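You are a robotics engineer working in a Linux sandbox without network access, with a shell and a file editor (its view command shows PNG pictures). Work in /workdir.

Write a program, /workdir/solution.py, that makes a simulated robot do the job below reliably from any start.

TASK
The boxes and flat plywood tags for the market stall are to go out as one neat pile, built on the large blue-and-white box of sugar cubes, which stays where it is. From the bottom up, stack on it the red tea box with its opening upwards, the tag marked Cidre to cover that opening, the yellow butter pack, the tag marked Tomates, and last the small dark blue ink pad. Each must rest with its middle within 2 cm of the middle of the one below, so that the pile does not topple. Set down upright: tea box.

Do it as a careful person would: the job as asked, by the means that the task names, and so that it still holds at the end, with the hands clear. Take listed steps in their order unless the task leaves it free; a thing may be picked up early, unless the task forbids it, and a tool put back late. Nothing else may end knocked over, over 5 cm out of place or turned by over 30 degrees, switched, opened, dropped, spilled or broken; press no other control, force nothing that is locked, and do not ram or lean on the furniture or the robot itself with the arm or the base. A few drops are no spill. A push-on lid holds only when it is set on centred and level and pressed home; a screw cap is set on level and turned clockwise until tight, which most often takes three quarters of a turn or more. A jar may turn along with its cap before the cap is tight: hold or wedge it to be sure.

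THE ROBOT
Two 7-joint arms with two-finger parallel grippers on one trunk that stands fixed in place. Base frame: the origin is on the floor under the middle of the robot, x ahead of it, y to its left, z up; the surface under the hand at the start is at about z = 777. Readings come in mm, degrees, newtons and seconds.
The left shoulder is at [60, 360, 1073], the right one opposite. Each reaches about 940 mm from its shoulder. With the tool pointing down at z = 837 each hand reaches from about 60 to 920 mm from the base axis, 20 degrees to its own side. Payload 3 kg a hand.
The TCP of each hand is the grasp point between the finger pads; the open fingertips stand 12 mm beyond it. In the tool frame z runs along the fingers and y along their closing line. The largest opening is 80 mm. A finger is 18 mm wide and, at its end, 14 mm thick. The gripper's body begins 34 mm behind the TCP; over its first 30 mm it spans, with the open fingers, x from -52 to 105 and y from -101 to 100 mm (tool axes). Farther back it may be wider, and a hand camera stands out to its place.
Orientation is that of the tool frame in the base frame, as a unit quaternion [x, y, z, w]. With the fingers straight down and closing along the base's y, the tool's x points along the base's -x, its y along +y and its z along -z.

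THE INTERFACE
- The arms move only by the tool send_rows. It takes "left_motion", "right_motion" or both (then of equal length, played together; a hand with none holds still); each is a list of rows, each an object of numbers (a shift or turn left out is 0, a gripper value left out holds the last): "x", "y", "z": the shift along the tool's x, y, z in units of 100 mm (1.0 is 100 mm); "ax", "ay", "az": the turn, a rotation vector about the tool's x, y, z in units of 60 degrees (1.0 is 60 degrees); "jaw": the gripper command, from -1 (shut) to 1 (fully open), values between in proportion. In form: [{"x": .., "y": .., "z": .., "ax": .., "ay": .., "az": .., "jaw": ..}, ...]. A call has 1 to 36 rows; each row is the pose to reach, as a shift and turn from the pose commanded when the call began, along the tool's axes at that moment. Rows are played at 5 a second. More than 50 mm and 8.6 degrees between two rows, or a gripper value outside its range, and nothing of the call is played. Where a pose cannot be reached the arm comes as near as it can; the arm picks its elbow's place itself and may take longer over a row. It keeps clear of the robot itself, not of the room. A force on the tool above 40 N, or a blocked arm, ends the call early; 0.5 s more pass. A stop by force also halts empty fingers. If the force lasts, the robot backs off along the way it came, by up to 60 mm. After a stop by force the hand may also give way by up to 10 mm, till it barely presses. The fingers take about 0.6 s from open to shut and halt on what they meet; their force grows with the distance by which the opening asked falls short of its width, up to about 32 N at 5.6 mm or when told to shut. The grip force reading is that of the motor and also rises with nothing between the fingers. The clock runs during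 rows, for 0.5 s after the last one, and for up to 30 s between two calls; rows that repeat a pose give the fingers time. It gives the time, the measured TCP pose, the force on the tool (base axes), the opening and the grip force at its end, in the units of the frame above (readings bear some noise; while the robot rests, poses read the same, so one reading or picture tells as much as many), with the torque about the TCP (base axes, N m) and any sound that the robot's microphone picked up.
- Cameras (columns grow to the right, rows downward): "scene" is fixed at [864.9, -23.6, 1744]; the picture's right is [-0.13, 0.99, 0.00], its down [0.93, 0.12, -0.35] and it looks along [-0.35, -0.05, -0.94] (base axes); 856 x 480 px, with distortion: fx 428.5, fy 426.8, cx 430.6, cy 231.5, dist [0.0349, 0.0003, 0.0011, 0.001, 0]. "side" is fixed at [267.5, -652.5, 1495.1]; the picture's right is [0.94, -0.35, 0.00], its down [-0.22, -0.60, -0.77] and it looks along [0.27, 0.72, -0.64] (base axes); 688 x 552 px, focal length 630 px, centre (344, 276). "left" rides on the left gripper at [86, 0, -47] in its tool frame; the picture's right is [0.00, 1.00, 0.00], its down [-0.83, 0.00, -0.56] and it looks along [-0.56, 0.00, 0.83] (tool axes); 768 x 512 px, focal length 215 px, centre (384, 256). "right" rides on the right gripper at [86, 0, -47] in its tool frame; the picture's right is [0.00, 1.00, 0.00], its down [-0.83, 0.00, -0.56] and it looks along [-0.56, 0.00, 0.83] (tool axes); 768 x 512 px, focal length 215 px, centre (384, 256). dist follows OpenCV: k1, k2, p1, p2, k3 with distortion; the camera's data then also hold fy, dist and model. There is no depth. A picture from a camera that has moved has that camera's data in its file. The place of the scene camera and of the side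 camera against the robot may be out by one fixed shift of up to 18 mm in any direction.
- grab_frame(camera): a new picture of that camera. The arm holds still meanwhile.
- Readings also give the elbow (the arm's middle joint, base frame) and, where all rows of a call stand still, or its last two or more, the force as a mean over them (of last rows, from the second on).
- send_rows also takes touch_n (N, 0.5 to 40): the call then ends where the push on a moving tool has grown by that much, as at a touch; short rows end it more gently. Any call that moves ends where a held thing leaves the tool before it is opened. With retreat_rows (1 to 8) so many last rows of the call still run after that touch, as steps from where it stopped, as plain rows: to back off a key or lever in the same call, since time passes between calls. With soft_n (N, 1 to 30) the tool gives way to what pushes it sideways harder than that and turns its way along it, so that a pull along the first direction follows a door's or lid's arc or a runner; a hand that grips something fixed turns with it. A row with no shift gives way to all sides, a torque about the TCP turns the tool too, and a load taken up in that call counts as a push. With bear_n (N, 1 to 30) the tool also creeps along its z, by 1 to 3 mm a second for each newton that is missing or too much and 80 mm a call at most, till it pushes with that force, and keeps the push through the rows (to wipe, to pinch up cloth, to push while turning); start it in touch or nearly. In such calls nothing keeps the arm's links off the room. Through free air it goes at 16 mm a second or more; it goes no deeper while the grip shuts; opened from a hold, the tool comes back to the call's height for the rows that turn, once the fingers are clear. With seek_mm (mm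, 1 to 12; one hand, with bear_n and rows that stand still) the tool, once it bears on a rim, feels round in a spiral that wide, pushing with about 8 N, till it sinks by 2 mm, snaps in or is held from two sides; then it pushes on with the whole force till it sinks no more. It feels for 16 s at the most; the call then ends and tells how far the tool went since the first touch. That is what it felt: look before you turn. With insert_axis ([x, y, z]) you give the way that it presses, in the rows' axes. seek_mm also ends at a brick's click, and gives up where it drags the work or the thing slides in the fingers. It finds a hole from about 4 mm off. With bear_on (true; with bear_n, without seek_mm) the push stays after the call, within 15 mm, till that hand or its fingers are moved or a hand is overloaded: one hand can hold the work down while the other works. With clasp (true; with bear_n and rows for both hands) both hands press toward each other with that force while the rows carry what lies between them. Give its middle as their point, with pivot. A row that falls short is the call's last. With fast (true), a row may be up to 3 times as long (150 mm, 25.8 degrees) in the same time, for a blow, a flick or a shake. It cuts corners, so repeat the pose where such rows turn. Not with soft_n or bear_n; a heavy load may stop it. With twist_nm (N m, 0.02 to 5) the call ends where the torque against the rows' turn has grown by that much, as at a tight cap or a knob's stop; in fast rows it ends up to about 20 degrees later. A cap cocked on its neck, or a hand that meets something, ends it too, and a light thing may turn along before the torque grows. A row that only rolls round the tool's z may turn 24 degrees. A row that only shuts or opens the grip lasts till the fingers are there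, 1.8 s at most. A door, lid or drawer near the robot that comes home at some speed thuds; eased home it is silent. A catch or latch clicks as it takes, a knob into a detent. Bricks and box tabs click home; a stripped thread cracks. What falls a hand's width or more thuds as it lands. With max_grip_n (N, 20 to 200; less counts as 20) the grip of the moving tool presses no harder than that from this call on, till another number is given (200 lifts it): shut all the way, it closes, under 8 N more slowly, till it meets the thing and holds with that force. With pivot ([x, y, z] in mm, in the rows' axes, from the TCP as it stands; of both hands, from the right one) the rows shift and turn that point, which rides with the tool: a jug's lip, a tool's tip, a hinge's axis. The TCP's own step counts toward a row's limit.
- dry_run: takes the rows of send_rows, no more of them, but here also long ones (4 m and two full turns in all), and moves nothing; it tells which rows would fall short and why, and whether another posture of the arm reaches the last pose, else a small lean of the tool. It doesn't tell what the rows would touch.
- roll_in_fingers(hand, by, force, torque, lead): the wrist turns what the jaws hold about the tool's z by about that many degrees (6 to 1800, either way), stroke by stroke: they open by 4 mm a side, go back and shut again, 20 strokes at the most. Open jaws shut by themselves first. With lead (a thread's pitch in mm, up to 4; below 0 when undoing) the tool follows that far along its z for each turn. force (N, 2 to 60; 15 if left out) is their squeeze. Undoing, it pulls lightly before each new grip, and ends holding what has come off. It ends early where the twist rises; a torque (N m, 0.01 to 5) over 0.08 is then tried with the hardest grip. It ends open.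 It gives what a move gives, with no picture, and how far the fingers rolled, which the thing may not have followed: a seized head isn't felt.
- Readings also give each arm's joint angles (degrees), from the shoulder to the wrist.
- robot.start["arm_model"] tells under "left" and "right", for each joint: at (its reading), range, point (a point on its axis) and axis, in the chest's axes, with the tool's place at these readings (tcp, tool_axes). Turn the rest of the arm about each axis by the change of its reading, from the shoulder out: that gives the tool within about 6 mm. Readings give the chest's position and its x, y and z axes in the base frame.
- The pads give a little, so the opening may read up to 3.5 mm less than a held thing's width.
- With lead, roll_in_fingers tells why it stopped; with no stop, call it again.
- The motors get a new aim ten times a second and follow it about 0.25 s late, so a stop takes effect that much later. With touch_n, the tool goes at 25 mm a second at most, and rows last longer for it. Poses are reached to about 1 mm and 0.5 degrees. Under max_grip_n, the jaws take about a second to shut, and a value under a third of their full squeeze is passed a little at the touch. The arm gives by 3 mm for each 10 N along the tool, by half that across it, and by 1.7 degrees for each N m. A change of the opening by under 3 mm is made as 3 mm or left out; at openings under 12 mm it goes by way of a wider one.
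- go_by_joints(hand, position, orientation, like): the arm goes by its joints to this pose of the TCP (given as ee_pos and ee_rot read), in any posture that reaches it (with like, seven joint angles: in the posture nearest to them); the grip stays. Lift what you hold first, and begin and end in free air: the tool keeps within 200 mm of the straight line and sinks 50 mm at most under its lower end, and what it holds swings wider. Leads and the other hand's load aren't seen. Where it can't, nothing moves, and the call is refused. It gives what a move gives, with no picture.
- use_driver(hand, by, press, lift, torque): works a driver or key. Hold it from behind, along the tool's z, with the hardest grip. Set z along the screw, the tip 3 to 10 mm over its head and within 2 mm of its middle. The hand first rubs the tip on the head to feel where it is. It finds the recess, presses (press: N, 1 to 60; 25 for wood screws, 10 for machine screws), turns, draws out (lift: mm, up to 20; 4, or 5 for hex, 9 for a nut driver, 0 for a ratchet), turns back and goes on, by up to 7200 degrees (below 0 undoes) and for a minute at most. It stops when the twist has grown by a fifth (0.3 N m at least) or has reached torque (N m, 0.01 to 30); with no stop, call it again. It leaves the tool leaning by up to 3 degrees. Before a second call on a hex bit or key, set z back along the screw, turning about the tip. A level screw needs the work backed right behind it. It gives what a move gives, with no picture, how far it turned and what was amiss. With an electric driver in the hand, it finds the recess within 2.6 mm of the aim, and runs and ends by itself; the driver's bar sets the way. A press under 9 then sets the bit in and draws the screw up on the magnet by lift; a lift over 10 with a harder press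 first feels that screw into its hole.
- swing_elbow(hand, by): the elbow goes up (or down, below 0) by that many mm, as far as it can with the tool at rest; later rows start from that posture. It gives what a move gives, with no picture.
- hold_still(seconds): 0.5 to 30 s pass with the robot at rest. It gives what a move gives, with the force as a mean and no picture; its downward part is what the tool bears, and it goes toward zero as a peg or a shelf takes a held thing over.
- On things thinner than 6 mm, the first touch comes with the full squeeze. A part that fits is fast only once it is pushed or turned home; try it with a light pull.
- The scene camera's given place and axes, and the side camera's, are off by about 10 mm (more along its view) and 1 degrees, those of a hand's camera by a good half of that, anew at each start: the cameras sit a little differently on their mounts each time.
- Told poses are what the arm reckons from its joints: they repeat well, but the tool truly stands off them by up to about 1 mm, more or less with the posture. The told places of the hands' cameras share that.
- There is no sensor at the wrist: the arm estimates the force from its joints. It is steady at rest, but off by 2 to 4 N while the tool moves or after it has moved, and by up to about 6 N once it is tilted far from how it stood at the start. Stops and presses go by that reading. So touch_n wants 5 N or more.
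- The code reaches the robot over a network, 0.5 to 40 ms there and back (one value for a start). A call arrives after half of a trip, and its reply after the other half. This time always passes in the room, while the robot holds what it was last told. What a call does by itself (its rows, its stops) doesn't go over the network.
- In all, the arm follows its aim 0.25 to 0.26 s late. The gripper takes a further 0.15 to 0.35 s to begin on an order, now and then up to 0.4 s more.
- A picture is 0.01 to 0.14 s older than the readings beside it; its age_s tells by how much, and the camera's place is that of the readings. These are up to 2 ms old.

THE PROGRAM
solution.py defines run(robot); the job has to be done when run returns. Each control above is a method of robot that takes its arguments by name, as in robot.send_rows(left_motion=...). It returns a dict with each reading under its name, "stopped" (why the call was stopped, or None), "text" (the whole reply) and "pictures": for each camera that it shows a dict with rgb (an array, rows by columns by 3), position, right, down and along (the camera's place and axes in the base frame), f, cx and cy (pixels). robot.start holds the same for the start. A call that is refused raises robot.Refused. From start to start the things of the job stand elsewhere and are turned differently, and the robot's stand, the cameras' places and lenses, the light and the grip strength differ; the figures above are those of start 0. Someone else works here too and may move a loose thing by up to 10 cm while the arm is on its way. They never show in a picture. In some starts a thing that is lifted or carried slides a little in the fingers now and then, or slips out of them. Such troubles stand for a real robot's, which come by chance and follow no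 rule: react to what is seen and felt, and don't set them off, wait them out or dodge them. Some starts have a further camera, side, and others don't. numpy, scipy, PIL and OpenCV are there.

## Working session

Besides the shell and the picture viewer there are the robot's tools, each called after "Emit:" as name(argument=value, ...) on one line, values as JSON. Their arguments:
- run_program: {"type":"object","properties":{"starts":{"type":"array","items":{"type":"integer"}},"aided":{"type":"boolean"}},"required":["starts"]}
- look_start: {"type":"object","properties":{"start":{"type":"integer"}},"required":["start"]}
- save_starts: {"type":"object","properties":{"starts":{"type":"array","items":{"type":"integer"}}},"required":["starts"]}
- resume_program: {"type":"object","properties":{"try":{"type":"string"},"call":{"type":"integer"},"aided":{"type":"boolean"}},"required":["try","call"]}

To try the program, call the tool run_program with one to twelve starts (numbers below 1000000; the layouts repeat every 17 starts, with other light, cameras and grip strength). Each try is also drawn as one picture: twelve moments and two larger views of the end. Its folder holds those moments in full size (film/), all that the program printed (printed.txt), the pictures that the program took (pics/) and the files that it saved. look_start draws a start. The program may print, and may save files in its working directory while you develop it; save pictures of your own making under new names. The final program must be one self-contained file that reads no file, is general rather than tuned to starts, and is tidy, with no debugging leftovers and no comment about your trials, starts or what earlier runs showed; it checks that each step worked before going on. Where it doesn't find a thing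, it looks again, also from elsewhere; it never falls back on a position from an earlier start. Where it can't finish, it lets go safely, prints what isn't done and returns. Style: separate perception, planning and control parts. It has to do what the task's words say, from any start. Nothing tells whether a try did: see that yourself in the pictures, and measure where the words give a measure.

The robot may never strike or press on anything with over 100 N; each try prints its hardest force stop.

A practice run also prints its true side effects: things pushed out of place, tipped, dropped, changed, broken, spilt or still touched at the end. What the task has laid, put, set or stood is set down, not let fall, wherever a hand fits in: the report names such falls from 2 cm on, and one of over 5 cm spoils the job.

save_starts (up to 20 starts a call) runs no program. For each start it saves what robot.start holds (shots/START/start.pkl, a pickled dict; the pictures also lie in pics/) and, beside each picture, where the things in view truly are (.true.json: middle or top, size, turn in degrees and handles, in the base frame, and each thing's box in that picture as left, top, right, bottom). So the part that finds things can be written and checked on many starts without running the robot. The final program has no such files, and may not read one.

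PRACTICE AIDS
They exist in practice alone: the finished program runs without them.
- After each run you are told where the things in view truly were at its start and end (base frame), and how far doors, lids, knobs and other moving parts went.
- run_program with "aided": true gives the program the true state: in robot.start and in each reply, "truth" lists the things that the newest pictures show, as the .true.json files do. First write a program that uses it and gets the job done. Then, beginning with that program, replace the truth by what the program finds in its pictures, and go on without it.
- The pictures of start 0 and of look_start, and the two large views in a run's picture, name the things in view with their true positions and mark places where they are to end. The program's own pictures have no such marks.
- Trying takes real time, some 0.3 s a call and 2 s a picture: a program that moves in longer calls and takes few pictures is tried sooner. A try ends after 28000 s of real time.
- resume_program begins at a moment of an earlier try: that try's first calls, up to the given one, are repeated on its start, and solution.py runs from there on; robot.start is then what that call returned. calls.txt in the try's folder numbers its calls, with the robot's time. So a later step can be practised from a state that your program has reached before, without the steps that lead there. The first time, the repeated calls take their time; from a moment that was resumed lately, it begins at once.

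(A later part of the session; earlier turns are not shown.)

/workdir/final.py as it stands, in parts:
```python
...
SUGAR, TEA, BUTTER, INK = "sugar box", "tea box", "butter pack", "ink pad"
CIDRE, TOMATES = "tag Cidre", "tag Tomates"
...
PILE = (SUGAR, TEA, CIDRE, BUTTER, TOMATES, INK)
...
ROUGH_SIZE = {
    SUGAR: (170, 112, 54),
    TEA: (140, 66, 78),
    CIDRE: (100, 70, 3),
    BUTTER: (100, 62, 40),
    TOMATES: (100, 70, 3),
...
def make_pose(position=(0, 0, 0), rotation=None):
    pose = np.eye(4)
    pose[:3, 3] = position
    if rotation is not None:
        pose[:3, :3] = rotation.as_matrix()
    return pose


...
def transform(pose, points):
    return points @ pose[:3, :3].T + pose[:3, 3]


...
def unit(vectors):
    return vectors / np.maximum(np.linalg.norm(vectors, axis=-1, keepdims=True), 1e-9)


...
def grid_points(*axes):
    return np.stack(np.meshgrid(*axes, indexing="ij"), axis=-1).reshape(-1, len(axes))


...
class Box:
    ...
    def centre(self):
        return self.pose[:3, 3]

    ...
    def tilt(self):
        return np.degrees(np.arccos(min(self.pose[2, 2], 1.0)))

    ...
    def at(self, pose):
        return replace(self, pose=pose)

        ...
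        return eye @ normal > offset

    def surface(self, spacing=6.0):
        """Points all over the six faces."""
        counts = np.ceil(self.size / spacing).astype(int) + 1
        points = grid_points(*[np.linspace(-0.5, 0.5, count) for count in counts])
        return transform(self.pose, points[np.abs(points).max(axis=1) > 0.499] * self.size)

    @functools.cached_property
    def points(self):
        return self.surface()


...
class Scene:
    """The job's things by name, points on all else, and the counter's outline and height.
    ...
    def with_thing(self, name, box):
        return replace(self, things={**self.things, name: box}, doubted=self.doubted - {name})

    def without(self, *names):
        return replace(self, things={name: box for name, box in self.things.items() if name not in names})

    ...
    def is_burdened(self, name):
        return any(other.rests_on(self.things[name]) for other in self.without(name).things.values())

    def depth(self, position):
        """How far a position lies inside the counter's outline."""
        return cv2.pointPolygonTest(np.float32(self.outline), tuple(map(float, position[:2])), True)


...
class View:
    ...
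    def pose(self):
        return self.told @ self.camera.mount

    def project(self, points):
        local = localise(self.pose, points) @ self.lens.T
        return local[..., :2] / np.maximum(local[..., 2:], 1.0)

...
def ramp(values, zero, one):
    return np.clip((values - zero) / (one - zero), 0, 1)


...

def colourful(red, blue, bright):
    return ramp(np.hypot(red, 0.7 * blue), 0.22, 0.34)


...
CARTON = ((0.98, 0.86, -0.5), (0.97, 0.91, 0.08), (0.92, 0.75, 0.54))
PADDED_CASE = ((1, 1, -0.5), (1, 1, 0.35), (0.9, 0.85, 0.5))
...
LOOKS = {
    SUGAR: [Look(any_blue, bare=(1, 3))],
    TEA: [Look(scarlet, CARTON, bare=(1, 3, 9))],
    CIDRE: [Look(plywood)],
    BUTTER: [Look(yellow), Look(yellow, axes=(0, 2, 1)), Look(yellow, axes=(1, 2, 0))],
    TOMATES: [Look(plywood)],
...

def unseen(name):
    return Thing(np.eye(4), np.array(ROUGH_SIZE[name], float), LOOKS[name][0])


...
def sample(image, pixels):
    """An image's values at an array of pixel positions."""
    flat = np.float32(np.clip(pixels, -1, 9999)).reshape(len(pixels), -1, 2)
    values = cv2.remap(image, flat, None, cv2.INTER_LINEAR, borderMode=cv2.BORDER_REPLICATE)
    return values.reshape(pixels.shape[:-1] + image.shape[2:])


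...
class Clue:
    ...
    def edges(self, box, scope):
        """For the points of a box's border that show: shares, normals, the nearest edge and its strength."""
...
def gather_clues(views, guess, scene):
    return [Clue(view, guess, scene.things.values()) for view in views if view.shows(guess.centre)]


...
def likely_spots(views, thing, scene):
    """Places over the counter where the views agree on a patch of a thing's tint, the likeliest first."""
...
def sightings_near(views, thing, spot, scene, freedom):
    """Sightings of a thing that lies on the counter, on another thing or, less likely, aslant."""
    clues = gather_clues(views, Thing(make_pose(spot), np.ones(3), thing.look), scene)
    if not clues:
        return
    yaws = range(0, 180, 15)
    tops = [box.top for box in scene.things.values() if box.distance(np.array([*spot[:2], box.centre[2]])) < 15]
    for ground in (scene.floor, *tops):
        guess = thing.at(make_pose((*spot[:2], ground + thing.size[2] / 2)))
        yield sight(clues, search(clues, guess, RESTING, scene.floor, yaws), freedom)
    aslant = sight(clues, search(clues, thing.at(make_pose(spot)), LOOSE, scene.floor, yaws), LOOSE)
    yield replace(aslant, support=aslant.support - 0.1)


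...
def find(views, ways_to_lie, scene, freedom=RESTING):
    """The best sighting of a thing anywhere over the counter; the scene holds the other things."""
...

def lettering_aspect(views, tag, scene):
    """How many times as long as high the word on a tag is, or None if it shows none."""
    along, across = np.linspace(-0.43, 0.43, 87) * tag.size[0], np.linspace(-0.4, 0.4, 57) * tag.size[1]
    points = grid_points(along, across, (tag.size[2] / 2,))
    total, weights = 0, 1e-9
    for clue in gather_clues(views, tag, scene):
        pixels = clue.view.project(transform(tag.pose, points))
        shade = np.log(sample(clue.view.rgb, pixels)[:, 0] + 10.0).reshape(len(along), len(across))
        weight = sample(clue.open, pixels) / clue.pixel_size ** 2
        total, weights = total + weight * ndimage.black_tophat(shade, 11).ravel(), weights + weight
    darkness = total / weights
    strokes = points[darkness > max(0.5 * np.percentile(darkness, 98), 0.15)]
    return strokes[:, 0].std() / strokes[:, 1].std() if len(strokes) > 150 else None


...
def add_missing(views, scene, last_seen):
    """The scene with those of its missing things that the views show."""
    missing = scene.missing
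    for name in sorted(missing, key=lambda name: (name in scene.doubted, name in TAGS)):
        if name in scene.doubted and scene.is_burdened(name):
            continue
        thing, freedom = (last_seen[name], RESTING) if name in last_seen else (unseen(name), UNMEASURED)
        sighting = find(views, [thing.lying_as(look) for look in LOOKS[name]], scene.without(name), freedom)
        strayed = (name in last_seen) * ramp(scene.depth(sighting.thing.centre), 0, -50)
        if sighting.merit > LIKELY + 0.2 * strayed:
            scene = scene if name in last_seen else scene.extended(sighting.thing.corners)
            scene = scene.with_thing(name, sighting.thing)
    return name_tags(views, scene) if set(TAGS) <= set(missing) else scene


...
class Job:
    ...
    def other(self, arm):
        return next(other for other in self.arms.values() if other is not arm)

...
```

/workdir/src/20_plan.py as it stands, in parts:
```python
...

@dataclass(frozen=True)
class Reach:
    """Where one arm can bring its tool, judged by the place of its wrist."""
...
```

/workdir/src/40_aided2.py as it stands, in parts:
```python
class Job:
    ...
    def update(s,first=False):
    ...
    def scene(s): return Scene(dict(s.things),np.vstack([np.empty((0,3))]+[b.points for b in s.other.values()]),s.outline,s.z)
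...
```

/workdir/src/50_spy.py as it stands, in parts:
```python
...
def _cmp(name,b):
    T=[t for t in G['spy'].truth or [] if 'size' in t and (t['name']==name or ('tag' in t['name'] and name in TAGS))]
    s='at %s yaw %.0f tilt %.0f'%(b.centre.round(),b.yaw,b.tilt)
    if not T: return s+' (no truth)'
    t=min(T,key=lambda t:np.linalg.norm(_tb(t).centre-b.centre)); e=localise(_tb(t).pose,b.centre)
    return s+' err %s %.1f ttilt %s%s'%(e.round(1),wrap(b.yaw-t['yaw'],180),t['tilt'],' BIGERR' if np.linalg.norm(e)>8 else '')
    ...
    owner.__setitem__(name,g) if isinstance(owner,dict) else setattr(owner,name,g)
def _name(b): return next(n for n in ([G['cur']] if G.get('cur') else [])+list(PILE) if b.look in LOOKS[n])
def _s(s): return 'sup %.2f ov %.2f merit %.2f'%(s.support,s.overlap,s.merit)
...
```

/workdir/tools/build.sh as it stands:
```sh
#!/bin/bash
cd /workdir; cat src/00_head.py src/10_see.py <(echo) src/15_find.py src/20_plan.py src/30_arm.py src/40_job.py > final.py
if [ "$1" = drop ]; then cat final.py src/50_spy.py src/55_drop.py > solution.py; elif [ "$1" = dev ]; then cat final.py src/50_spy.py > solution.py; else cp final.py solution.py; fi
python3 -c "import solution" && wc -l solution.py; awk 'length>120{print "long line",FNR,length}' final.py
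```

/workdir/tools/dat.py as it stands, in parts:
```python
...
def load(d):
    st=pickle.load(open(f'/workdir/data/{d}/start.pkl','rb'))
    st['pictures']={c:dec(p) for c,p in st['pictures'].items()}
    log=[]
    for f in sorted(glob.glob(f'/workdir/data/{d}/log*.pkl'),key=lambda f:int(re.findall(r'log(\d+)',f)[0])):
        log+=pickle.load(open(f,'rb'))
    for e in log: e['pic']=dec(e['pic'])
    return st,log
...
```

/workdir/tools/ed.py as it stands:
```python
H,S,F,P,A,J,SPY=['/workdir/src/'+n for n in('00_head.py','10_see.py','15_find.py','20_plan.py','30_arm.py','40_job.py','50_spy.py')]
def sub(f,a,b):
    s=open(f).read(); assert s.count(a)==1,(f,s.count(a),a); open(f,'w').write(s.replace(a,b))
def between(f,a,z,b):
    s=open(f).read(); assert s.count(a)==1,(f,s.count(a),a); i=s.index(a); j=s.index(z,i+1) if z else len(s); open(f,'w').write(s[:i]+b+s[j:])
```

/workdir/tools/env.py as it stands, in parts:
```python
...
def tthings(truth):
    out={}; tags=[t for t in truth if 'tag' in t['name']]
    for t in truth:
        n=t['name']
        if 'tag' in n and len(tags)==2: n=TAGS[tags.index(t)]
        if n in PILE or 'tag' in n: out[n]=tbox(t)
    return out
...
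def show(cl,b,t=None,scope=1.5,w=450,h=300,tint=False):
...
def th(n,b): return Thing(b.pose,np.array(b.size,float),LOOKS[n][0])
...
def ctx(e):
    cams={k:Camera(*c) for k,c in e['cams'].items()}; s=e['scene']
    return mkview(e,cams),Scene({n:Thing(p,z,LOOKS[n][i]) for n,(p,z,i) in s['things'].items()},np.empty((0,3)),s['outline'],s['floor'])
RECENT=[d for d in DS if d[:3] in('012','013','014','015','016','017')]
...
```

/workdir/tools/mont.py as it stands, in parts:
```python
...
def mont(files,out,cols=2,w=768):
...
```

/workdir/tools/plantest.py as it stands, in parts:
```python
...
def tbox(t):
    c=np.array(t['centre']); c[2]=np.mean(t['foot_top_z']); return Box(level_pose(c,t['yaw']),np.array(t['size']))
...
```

View /workdir/viz/m.png

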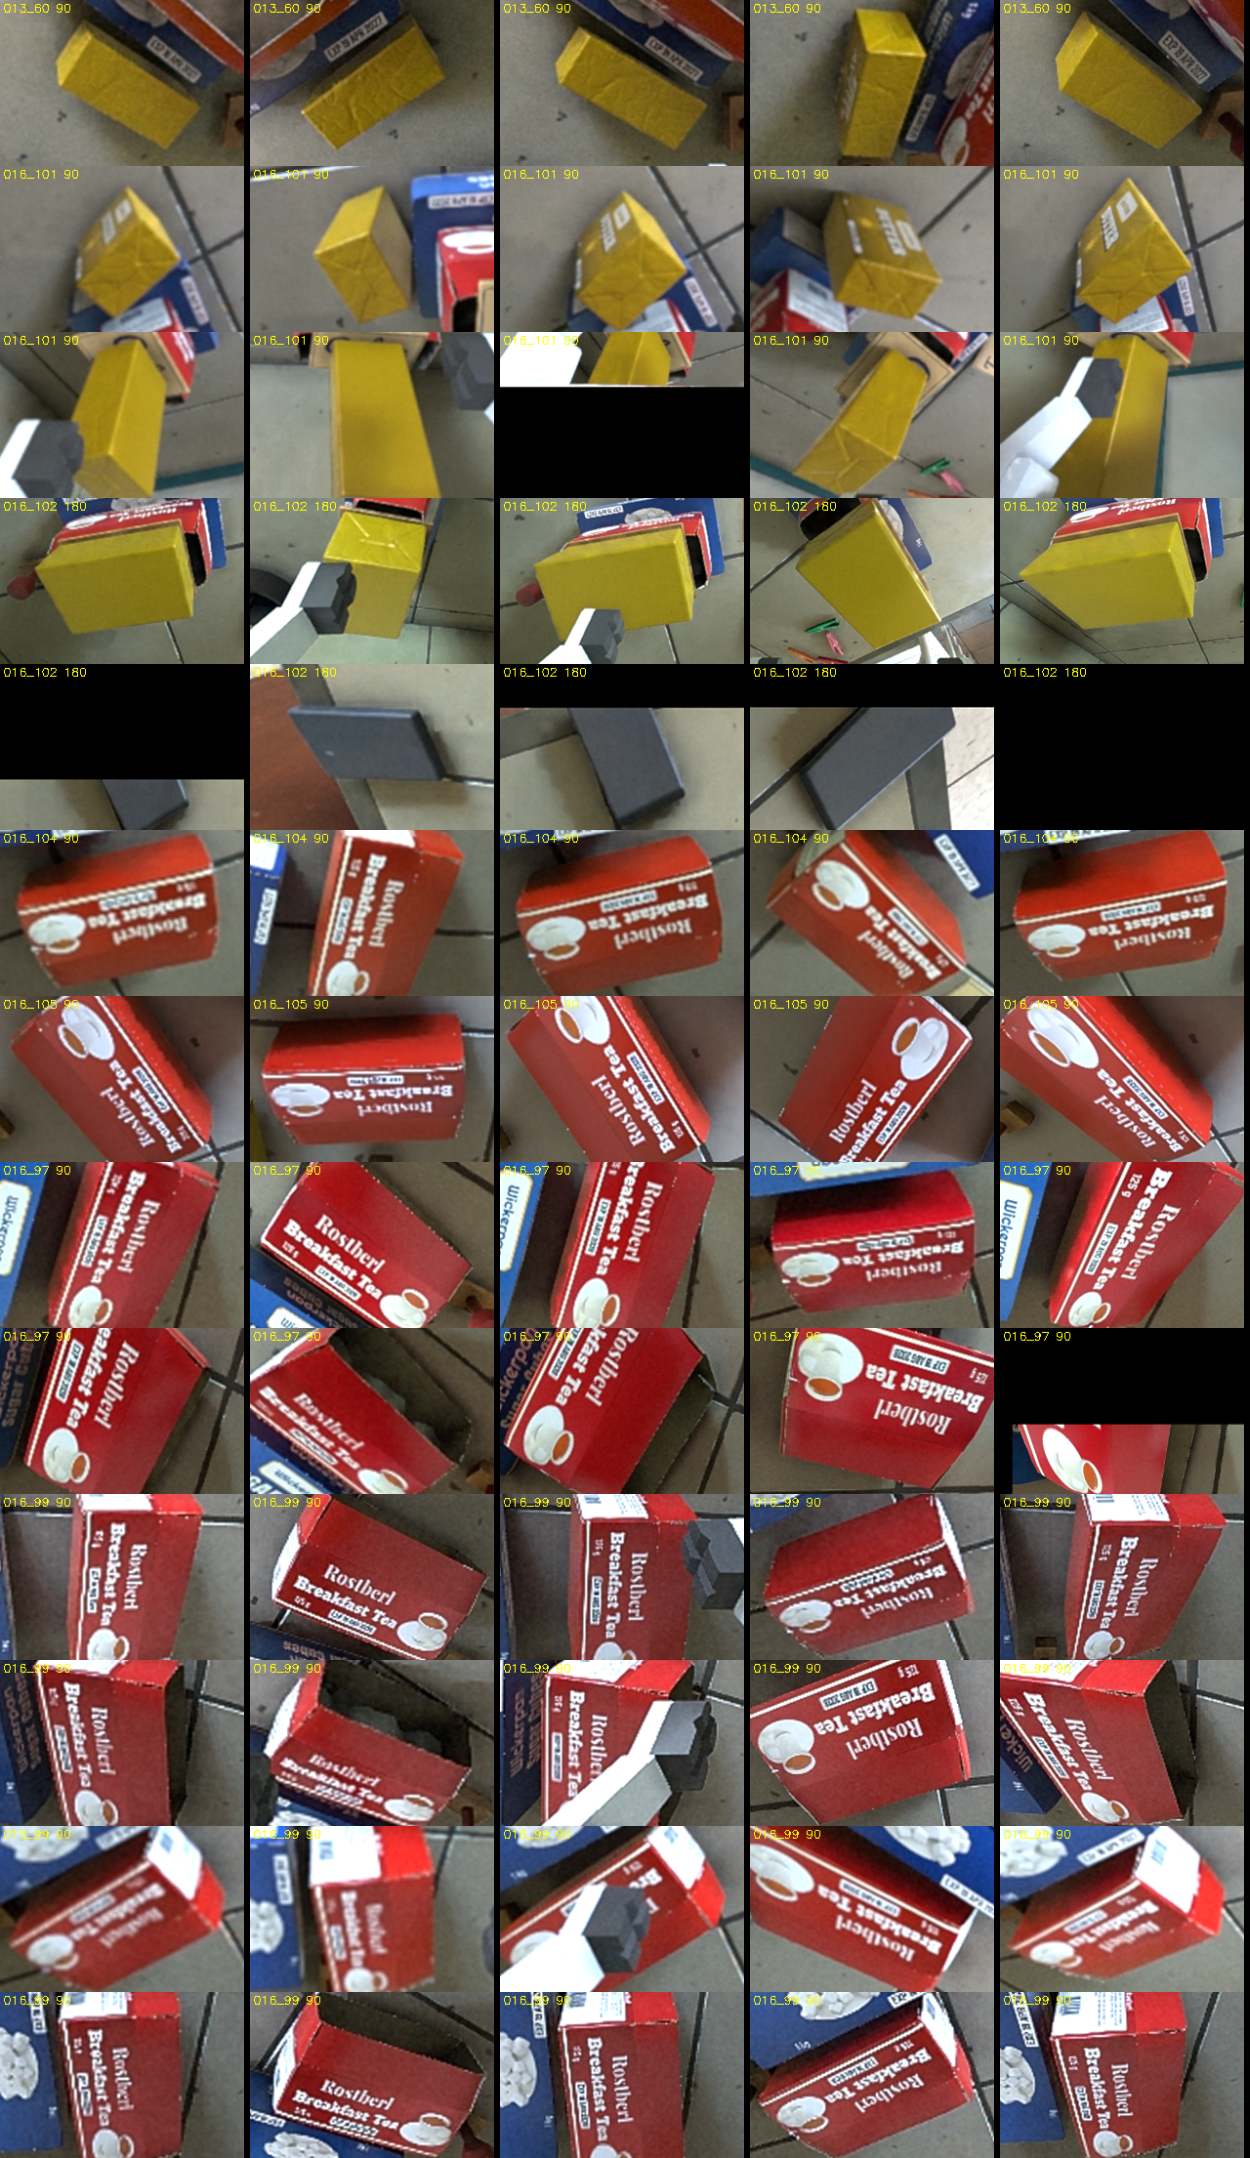

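```bash
cd /workdir && grep -n -A3 'def is_squat' src/20_plan.py; cat > /tmp/e4.py <<'E'
exec(open('/workdir/tools/ed.py').read())
# ---- perception
sub(F,'''def colourful(red''','''def white(red, blue, bright):
    return ramp(blue + red, -0.55, -0.25) * ramp(bright, -0.9, -0.5)


def colourful(red''')
between(F,"@dataclass(frozen=True)\nclass Look:","    @functools.cached_property\n    def faces",'''# The six ways to lie, as turns from upright about a thing's length and about its width.
UPRIGHT = (0, 0)
LIES = (UPRIGHT, (180, 0), (90, 0), (-90, 0), (0, 90), (0, -90))


@dataclass(frozen=True)
class Look:
    """The tint and shape of a thing, and the way in which it lies.

    Rings of four vertices, each given by its shares of the length, width and
    height, are joined by walls; after these come the base and the lid. The
    faces whose numbers are in bare lack the tint.
    """

    tint: object = None
    rings: tuple = ((1, 1, -0.5), (1, 1, 0.5))
    bare: tuple = ()
    lie: tuple = UPRIGHT

    @functools.cached_property
    def axes(self):
        """As columns, the directions of the thing's length, width and lid in the frame in which it lies."""
        return Rotation.from_euler("xy", self.lie, degrees=True).as_matrix().round()

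    @functools.cached_property
    def vertices(self):
        ring = np.array([(0.5, 0.5, 1), (-0.5, 0.5, 1), (-0.5, -0.5, 1), (0.5, -0.5, 1)])
        return np.vstack([ring * shares for shares in self.rings]) @ self.axes.T

''')
between(F,"    TEA: [Look(scarlet","def unseen",'''    TEA: [Look(scarlet, CARTON, (1, 3, 9), lie) for lie in LIES],
    CIDRE: [Look(plywood)],
    BUTTER: [Look(yellow, lie=lie) for lie in LIES],
    TOMATES: [Look(plywood)],
    INK: [Look(navy, PADDED_CASE, tuple(range(9))), *(Look(charcoal, lie=lie) for lie in LIES[1:])],
}

# Where lid and base have the same shape: the tint that marks the lid, and the least share that it covers.
LID_MARKS = {BUTTER: (white, 0.1), INK: (navy, 0.3)}


@dataclass(frozen=True)
class Thing(Box):
    """One of the job's things, and how it looks as it lies."""

    name: str
    look: Look

    @property
    def is_upright(self):
        return self.look.lie == UPRIGHT

    @property
    def lid_normal(self):
        return self.pose[:3, :3] @ self.look.axes[:, 2]

    def lying_as(self, look):
        return replace(self, size=np.abs(look.axes @ self.look.axes.T) @ self.size, look=look)

    def settled(self):
        """The same thing, described as lying on the face onto which it would tip."""
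        views = [self.lying_as(look).at(self.pose @ turn_pose(Rotation.from_matrix(self.look.axes @ look.axes.T)))
                 for look in LOOKS[self.name]]
        return max(views, key=lambda thing: thing.pose[2, 2] / thing.size[2])

    def reversed(self):
        """The thing in the same place, with its lid where its base was."""
        half_turn = Rotation.from_rotvec(np.pi * self.look.axes[:, 0])
        return self.at(self.pose @ turn_pose(half_turn)).settled()


'''.replace("turn_pose(Rotation.from_matrix(self.look.axes @ look.axes.T)))\n                 for","make_pose(rotation=self.look.turn_from(look)))\n                for").replace("turn_pose(half_turn)","make_pose(rotation=half_turn)").replace("views","ways"))
sub(F,'''    @functools.cached_property
    def vertices(self):''','''    def turn_from(self, other):
        return Rotation.from_matrix(self.axes @ other.axes.T)

    @functools.cached_property
    def vertices(self):''')
sub(F,"np.array(ROUGH_SIZE[name], float), LOOKS[name][0])","np.array(ROUGH_SIZE[name], float), name, LOOKS[name][0])")
sub(F,"Thing(make_pose(spot), np.ones(3), thing.look)","replace(thing, pose=make_pose(spot), size=np.ones(3))")
sub(F,'''def lettering_aspect(''','''def lid_evidence(views, thing, scene):
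    """How much more of the lid's mark than the least share shows where a thing's lid is taken to be."""
    mark, least_share = LID_MARKS[thing.name]
    shares = grid_points(np.linspace(-0.33, 0.33, 30), np.linspace(-0.33, 0.33, 20), (0.5,))
    points, evidence = transform(thing.pose, shares @ thing.look.axes.T * thing.size), 0.0
    for clue in gather_clues(views, thing, scene):
        pixels = clue.view.project(points)
        facing = max(unit(clue.view.pose[:3, 3] - points.mean(axis=0)) @ thing.lid_normal - 0.15, 0)
        excess = sample(mark(*clue.view.colours), pixels) - least_share
        evidence += facing * np.mean(sample(clue.open, pixels) * excess) / clue.pixel_size ** 2
    return evidence


def with_lid_as_seen(views, thing, scene):
    if thing.name not in LID_MARKS:
        return thing
    return max((thing, thing.reversed()), key=lambda way: lid_evidence(views, way, scene))


def lettering_aspect(''')
sub(F,'''            scene = scene.with_thing(name, sighting.thing)
    return name_tags''','''            scene = scene.with_thing(name, with_lid_as_seen(views, sighting.thing, scene.without(name)))
    return name_tags''')
# ---- tools
for f in ('env','mc','redo'):
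    s=open(f'/workdir/tools/{f}.py').read()
    import re
    s=re.sub(r",LOOKS\[(\w)\]\[",r",\1,LOOKS[\1][",s); open(f'/workdir/tools/{f}.py','w').write(s)
sub(SPY,"def _name(b): return next(n for n in ([G['cur']] if G.get('cur') else [])+list(PILE) if b.look in LOOKS[n])","def _name(b): return b.name")
sub(SPY,"%(b.centre.round(),b.yaw,b.tilt)","%(b.centre.round(),b.yaw,b.tilt)+('' if b.is_upright else ' LIE%s'%(b.look.lie,))")
E
python3 /tmp/e4.py; tools/build.sh; cat > tools/lidtest.py <<'E'
exec(open('/workdir/tools/env.py').read())
import pickle
def groups(d,nmax=7):
    L=[e for f in sorted(glob.glob(f'data/{d}/log*.pkl'),key=lambda f:int(re.findall(r'log(\d+)',f)[0]))[:nmax] for e in pickle.load(open(f,'rb'))]
    if len(L)>10 and 'survey' in L[0]['note']:
        for e in L[:10]: e['cams']=L[10]['cams']; e['scene']=L[10]['scene']
        yield L[:10]; L=L[10:]
    for k,g in itertools.groupby(L,lambda e:'look_again' in e['note']):
        g=list(g)
        if k and len(g)>3: yield g[:5]
if __name__=='__main__':
  R={BUTTER:[],INK:[]}
  for d in RECENT:
    for g in groups(d):
        V=[ctx(dict(e,pic=dec(e['pic'])))[0] for e in g]; T={}; tilt={}
        for e in g: T.update({k:v for k,v in tthings(e['truth']).items() if k in PILE}); tilt.update({t['name']:t.get('tilt') for t in e['truth']})
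        sc=Scene({k:th(k,b) for k,b in T.items()},None,None,0)
        for n in R:
            if n in T and tilt[n] in (0,180):
                m=LID_MARKS[n]; LID_MARKS[n]=(m[0],0); a=lid_evidence(V,sc.things[n],sc.without(n)); LID_MARKS[n]=(m[0],1); w=a-lid_evidence(V,sc.things[n],sc.without(n)); LID_MARKS[n]=m
                if w>0 and not sc.is_burdened(n): R[n].append((tilt[n],round(float(a/w),2),round(float(w),2),d[9:]))
  for n in R:
    up=sorted(r[1:] for r in R[n] if r[0]==0); print(n,len(up),up[:14],'median',up[len(up)//2]); print('  near',[u for u in up if u[1]>1][:8]); print('  flipped',[r[1:] for r in R[n] if r[0]])
E
python3 tools/lidtest.py
```

```text
169:def is_squat(box):
170-    """Whether a push slides a thing rather than tips it."""
171-    return box.size[2] < 0.75 * box.size[1]
172-
1951 solution.py
butter pack 215 [(0.12, 0.01, '97'), (0.27, 2.26, '107'), (0.28, 0.79, '78'), (0.28, 2.99, '78'), (0.28, 3.18, '78'), (0.3, 2.18, '100'), (0.3, 3.57, '92'), (0.31, 1.06, '105'), (0.31, 1.2, '67'), (0.31, 1.93, '75'), (0.31, 2.31, '79'), (0.31, 2.75, '91'), (0.31, 2.84, '107'), (0.31, 3.56, '91')] median (0.37, 0.83, '74')
  near [(0.27, 2.26, '107'), (0.28, 2.99, '78'), (0.28, 3.18, '78'), (0.3, 2.18, '100'), (0.3, 3.57, '92'), (0.31, 1.06, '105'), (0.31, 1.2, '67'), (0.31, 1.93, '75')]
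  flipped [(0.0, 4.24, '102')]
ink pad 236 [(0.21, 0.14, '102'), (0.3, 0.1, '93'), (0.31, 0.08, '93'), (0.32, 0.07, '97'), (0.32, 0.1, '76'), (0.33, 0.07, '97'), (0.34, 0.07, '97'), (0.34, 0.07, '97'), (0.34, 0.07, '97'), (0.38, 0.05, '98'), (0.38, 0.05, '98'), (0.38, 0.05, '98'), (0.39, 0.14, '98'), (0.4, 0.05, '98')] median (0.99, 4.26, '51')
  near [(0.75, 2.36, '57'), (0.75, 2.42, '57'), (0.77, 1.37, '102'), (0.77, 1.91, '97'), (0.81, 1.67, '80'), (0.84, 5.49, '57'), (0.85, 3.42, '102'), (0.88, 3.34, '54')]
  flipped [(0.0, 1.28, '102'), (0.0, 2.36, '102')]
```

```bash
cd /workdir && python3 - <<'E'
exec(open('/workdir/tools/ed.py').read())
sub(F,"INK: (navy, 0.3)","INK: (navy, 0.15)")
sub(F,"with_lid_as_seen(views, sighting.thing, scene","with_lid_as_seen(views, sighting.thing.settled(), scene")
E
tools/build.sh; cat > tools/toptest.py <<'E'
exec(open('/workdir/tools/lidtest.py').read().split("if __name__")[0])
def trial(g,n,label):
    V=[ctx(dict(e,pic=dec(e['pic'])))[0] for e in g]; sc=ctx(dict(g[0],pic=dec(g[0]['pic'])))[1]
    t=[t for e in g for t in e['truth'] if t['name']==n]
    if not t: return
    t=t[-1]; base=Thing(np.eye(4),np.array(t['size'])*.99,n,LOOKS[n][0])
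    if min(np.linalg.norm(v.pose[:2,3]-t['centre'][:2]) for v in V)>330 or (n in sc.things and sc.is_burdened(n)): return
    sc=sc.without(n); t0=time.time(); S=[find(V,[base.lying_as(l)],sc) for l in LOOKS[n]]; b=find(V,[base.lying_as(l) for l in LOOKS[n]],sc); r=with_lid_as_seen(V,b.thing.settled(),sc)
    print(label,n[:3],t['tilt'],' '.join('%.2f%s'%(s.merit,'*' if s.thing.tilt>.1 else '') for s in S),'->',r.look.lie,'tilt %.0f'%r.tilt,'lid',r.lid_normal.round(1),'err',(r.centre-tbox(t).centre).round(),flush=True)
if sys.argv[1]=='top':
    for k,v in pickle.load(open('data/toppled.pkl','rb')).items():
        if len(v)>3: trial([e for e,t in v],k[1],k[0][9:])
else:
    for d in RECENT[::3]:
        for g in list(groups(d))[:3]: trial(g,sys.argv[1],d[9:])
E
python3 tools/toptest.py top > /tmp/a.txt 2>&1 & python3 tools/toptest.py 'tea box' > /tmp/b.txt 2>&1; wait; cat /tmp/a.txt; cut -c1-75 /tmp/b.txt
```

```text
1951 solution.py
60 but 90 0.00 0.00 1.51 1.51 0.92 0.92 -> (90, 0) tilt 0 lid [ 0.7 -0.7  0. ] err [ 0.  2. -1.]
101 but 90 0.00 0.00 0.22* 0.22* 1.34 1.34 -> (0, 90) tilt 0 lid [-0.4 -0.9  0. ] err [ 0.  0. -1.]
101 but 90 0.93* 0.93* 0.99 0.99 1.43 1.43 -> (0, 90) tilt 0 lid [ 0.8 -0.6  0. ] err [ 0.  0. -4.]
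102 but 180 1.48 1.48 0.96 0.96 0.72 0.72 -> (180, 0) tilt 0 lid [ 0.  0. -1.] err [ 1.  1. -4.]
102 ink 180 0.32 1.11* 1.08* 1.08* 0.92 0.92 -> (180, 0) tilt 13 lid [-0.2 -0.2 -1. ] err [811. 377.   8.]
104 tea 90 0.58 0.73 1.23 1.24 0.51 0.47 -> (-90, 0) tilt 0 lid [0.8 0.6 0. ] err [-1. -0. -0.]
105 tea 90 0.75* 1.00* 1.27* 0.99* 0.97* 0.84* -> (90, 0) tilt 2 lid [ 0.8 -0.6 -0. ] err [-2. -1.  4.]
97 tea 90 1.18* 0.80* 1.23 1.23 0.85* 0.45 -> (-90, 0) tilt 0 lid [0.1 1.  0. ] err [-1. -2. -2.]
97 tea 90 0.79* 0.98* 1.31 1.31 0.50 0.74* -> (-90, 0) tilt 0 lid [0.1 1.  0. ] err [ 1. -2. -2.]
99 tea 90 0.45 0.59 1.29 1.29 0.51 0.55 -> (-90, 0) tilt 0 lid [0.6 0.8 0. ] err [0. 1. 0.]
99 tea 90 0.70 0.67 1.33 1.33 0.90 0.81 -> (-90, 0) tilt 0 lid [0.5 0.9 0. ] err [-2.  0.  0.]
99 tea 90 0.54 0.62 1.25 1.26 0.48 0.47 -> (-90, 0) tilt 0 lid [0.4 0.9 0. ] err [ 0. -0.  0.]
99 tea 90 0.83* 0.74* 1.34 1.33 0.58 0.60 -> (90, 0) tilt 0 lid [0.5 0.9 0. ] err [0. 0. 0.]
24 tea 0 1.38 0.63 0.77 0.83 0.40 0.45* -> (0, 0) tilt 0 lid [0. 0. 1.] err
24 tea 0 1.38 0.82 1.04 0.83* 0.57* 0.75* -> (0, 0) tilt 0 lid [0. 0. 1.] e
53 tea 0 1.18 0.46 0.40 0.55 0.44* 0.33* -> (0, 0) tilt 0 lid [0. 0. 1.] er
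53 tea 0 1.05 0.49 0.70 0.60 0.34 0.29 -> (0, 0) tilt 0 lid [0. 0. 1.] err 
56 tea 0 1.41 0.52 0.82 0.93 0.49* 0.48* -> (0, 0) tilt 0 lid [0. 0. 1.] er
58 tea 0 1.28 0.54 0.71 0.75 0.36 0.46* -> (0, 0) tilt 0 lid [0. 0. 1.] err
58 tea 0 1.31 0.64 0.84 0.83* 0.57* 0.71* -> (0, 0) tilt 0 lid [0. 0. 1.] e
58 tea 0 1.37 1.30 1.16 1.17 0.70* 0.62 -> (0, 0) tilt 0 lid [0. 0. 1.] err
65 tea 0 1.39 0.71 0.90 0.83 0.57* 0.40 -> (0, 0) tilt 0 lid [0. 0. 1.] err
65 tea 0 1.44 1.48 1.36 1.40 1.13 0.93* -> (0, 0) tilt 0 lid [0. 0. 1.] err
65 tea 0 1.37 0.16 0.25 0.25 0.45 0.44 -> (0, 0) tilt 0 lid [0. 0. 1.] err 
69 tea 0 1.26 0.68* 0.92 0.91 0.56* 0.53* -> (0, 0) tilt 0 lid [0. 0. 1.] e
69 tea 0 1.39 0.56 0.56 0.56 0.46 0.36 -> (0, 0) tilt 0 lid [0. 0. 1.] err 
67 tea 0 1.45 0.58 0.80 0.84 0.29 0.51* -> (0, 0) tilt 0 lid [0. 0. 1.] err
76 tea 0 1.31 0.47 0.69* 0.65 0.56* 0.47* -> (0, 0) tilt 0 lid [0. 0. 1.] e
79 tea 0 1.36 0.51 0.60 0.61 0.44 0.41 -> (0, 0) tilt 0 lid [0. 0. 1.] err 
82 tea 0 1.23 0.55 0.73 0.61* 0.40 0.52* -> (0, 0) tilt 0 lid [0. 0. 1.] er
86 tea 0 1.30 0.55* 0.72 0.67 0.47 0.40 -> (0, 0) tilt 0 lid [0. 0. 1.] err
89 tea 0 1.40 0.58 0.69* 0.59 0.81* 0.43* -> (0, 0) tilt 0 lid [0. 0. 1.] e
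92 tea 0 1.33 0.59 0.69 0.80 0.61* 0.48* -> (0, 0) tilt 0 lid [0. 0. 1.] er
92 tea 0 1.41 0.53 0.42 0.43 0.38 0.36* -> (0, 0) tilt 0 lid [0. 0. 1.] err
95 tea 0 1.36 0.69* 0.75 0.75 0.70* 0.55 -> (0, 0) tilt 0 lid [0. 0. 1.] er
100 tea 0 1.32 0.64* 0.77 0.77 0.41 0.41 -> (0, 0) tilt 0 lid [0. 0. 1.] er
100 tea 0 1.34 0.52 0.65 0.61 0.44 0.44 -> (0, 0) tilt 0 lid [0. 0. 1.] err
103 tea 0 1.36 0.75* 0.73 0.66 0.41* 0.37 -> (0, 0) tilt 0 lid [0. 0. 1.] e
103 tea 0 1.50 1.50 1.03* 1.37 0.26 0.35 -> (0, 0) tilt 0 lid [0. 0. 1.] er
107 tea 0 1.15 0.56 0.61 0.48 0.37 0.37 -> (0, 0) tilt 0 lid [0. 0. 1.] err
107 tea 0 1.21 0.39 1.01* 0.37 0.35* 0.32 -> (0, 0) tilt 0 lid [0. 0. 1.] e
99 tea 0 1.32 0.60 0.74 0.76 0.40* 0.43* -> (0, 0) tilt 0 lid [0. 0. 1.] er
99 tea 90 0.45 0.59 1.29 1.29 0.51 0.55 -> (-90, 0) tilt 0 lid [0.6 0.8 0. 
```

```bash
cd /workdir && python3 - <<'E'
exec(open('/workdir/tools/ed.py').read())
sub(F,"# Where lid and base have the same shape: the tint that marks the lid, and the least share that it covers.\nLID_MARKS = {","# The tint that tells a thing's lid or opening from its base, and the least share that it covers.\nLID_MARKS = {TEA: (not_red, 0.5), ")
sub(F,'''def colourful(red''','''def not_red(red, blue, bright):
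    return ramp(red, 0.6, 0.3)


def colourful(red''')
E
tools/build.sh; sed -i 's/R={BUTTER:\[\],INK:\[\]}/R={TEA:[]}/' tools/lidtest.py; python3 tools/lidtest.py & cat > /tmp/gh.py <<'E'
exec(open('/workdir/tools/lidtest.py').read().split("if __name")[0])
ims=[]
for d,n,N in (('016_start103',TEA,149),):
  for g in groups(d):
    if g[-1]['n']==N:
        V=[ctx(dict(e,pic=dec(e['pic'])))[0] for e in g]; sc=ctx(dict(g[0],pic=dec(g[0]['pic'])))[1].without(n)
        print(np.round(likely_spots(V,unseen(n),sc)),[v.pose[:3,3].round() for v in V])
        b=find(V,[Thing(np.eye(4),np.array([139,65,77.]),n,LOOKS[n][0])],sc); print(b.thing.centre,b.support,b.overlap,sc.depth(b.thing.centre))
        for c in gather_clues(V,b.thing,sc): ims.append(show(c,b.thing,w=300,h=200)); print(len(c.edges(b.thing,1.5)[0]))
for k,v in pickle.load(open('data/toppled.pkl','rb')).items():
    if k[1]!=TEA: continue
    g=[e for e,t in v]; V=[ctx(dict(e,pic=dec(e['pic'])))[0] for e in g]; sc=ctx(dict(g[0],pic=dec(g[0]['pic'])))[1].without(TEA)
    t=find(V,[unseen(TEA).lying_as(LOOKS[TEA][2])],sc).thing
    print(k[0],[(round(lid_evidence(V,w,sc),2),round(w.lid_normal@unit(t.centre-sc.things[SUGAR].centre),1)) for w in (t,t.reversed())])
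mont(ims,'viz/m.png',5,300)
E
python3 /tmp/gh.py; wait
```

```text
1955 solution.py
[[425. 484. 822.]
 [407. 730. 810.]
 [767.  10. 810.]
 [785. 514. 810.]] [array([ 323.,  488., 1119.]), array([ 336.,  654., 1057.]), array([ 420.,  534., 1058.]), array([ 459.,  392., 1058.]), array([340., 496., 993.])]
[773.29358501 -61.13051933 809.48774543] 1.0 0.704411985296832 -24.842202263005564
14
016_start104 [(np.float64(0.0), np.float64(0.9)), (np.float64(-0.31), np.float64(-0.9))]
016_start105 [(np.float64(0.0), np.float64(0.9)), (np.float64(-0.3), np.float64(-0.9))]
016_start97 [(np.float64(0.0), np.float64(1.0)), (np.float64(-0.11), np.float64(-1.0))]
016_start97 [(np.float64(0.34), np.float64(1.0)), (np.float64(0.0), np.float64(-1.0))]
016_start99 [(np.float64(0.0), np.float64(1.0)), (np.float64(-0.08), np.float64(-1.0))]
016_start99 [(np.float64(0.14), np.float64(1.0)), (np.float64(0.0), np.float64(-1.0))]
016_start99 [(np.float64(0.0), np.float64(1.0)), (np.float64(-0.1), np.float64(-1.0))]
016_start99 [(np.float64(0.03), np.float64(1.0)), (np.float64(-0.01), np.float64(-1.0))]
tea box 143 [(0.19, 0.0, '79'), (0.61, 0.17, '105'), (0.73, 0.11, '82'), (0.77, 0.15, '99'), (0.78, 0.06, '55'), (0.78, 0.08, '79'), (0.78, 0.7, '105'), (0.8, 0.1, '62'), (0.82, 0.02, '101'), (0.82, 0.11, '69'), (0.82, 0.42, '63'), (0.82, 0.6, '85'), (0.83, 0.19, '107'), (0.85, 0.12, '93')] median (0.95, 0.75, '102')
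  near [(0.92, 1.15, '99'), (0.92, 1.45, '55'), (0.92, 1.47, '72'), (0.94, 1.11, '92'), (0.94, 2.21, '91'), (0.95, 1.13, '24'), (0.95, 1.3, '88'), (0.95, 2.07, '78')]
  flipped []
```

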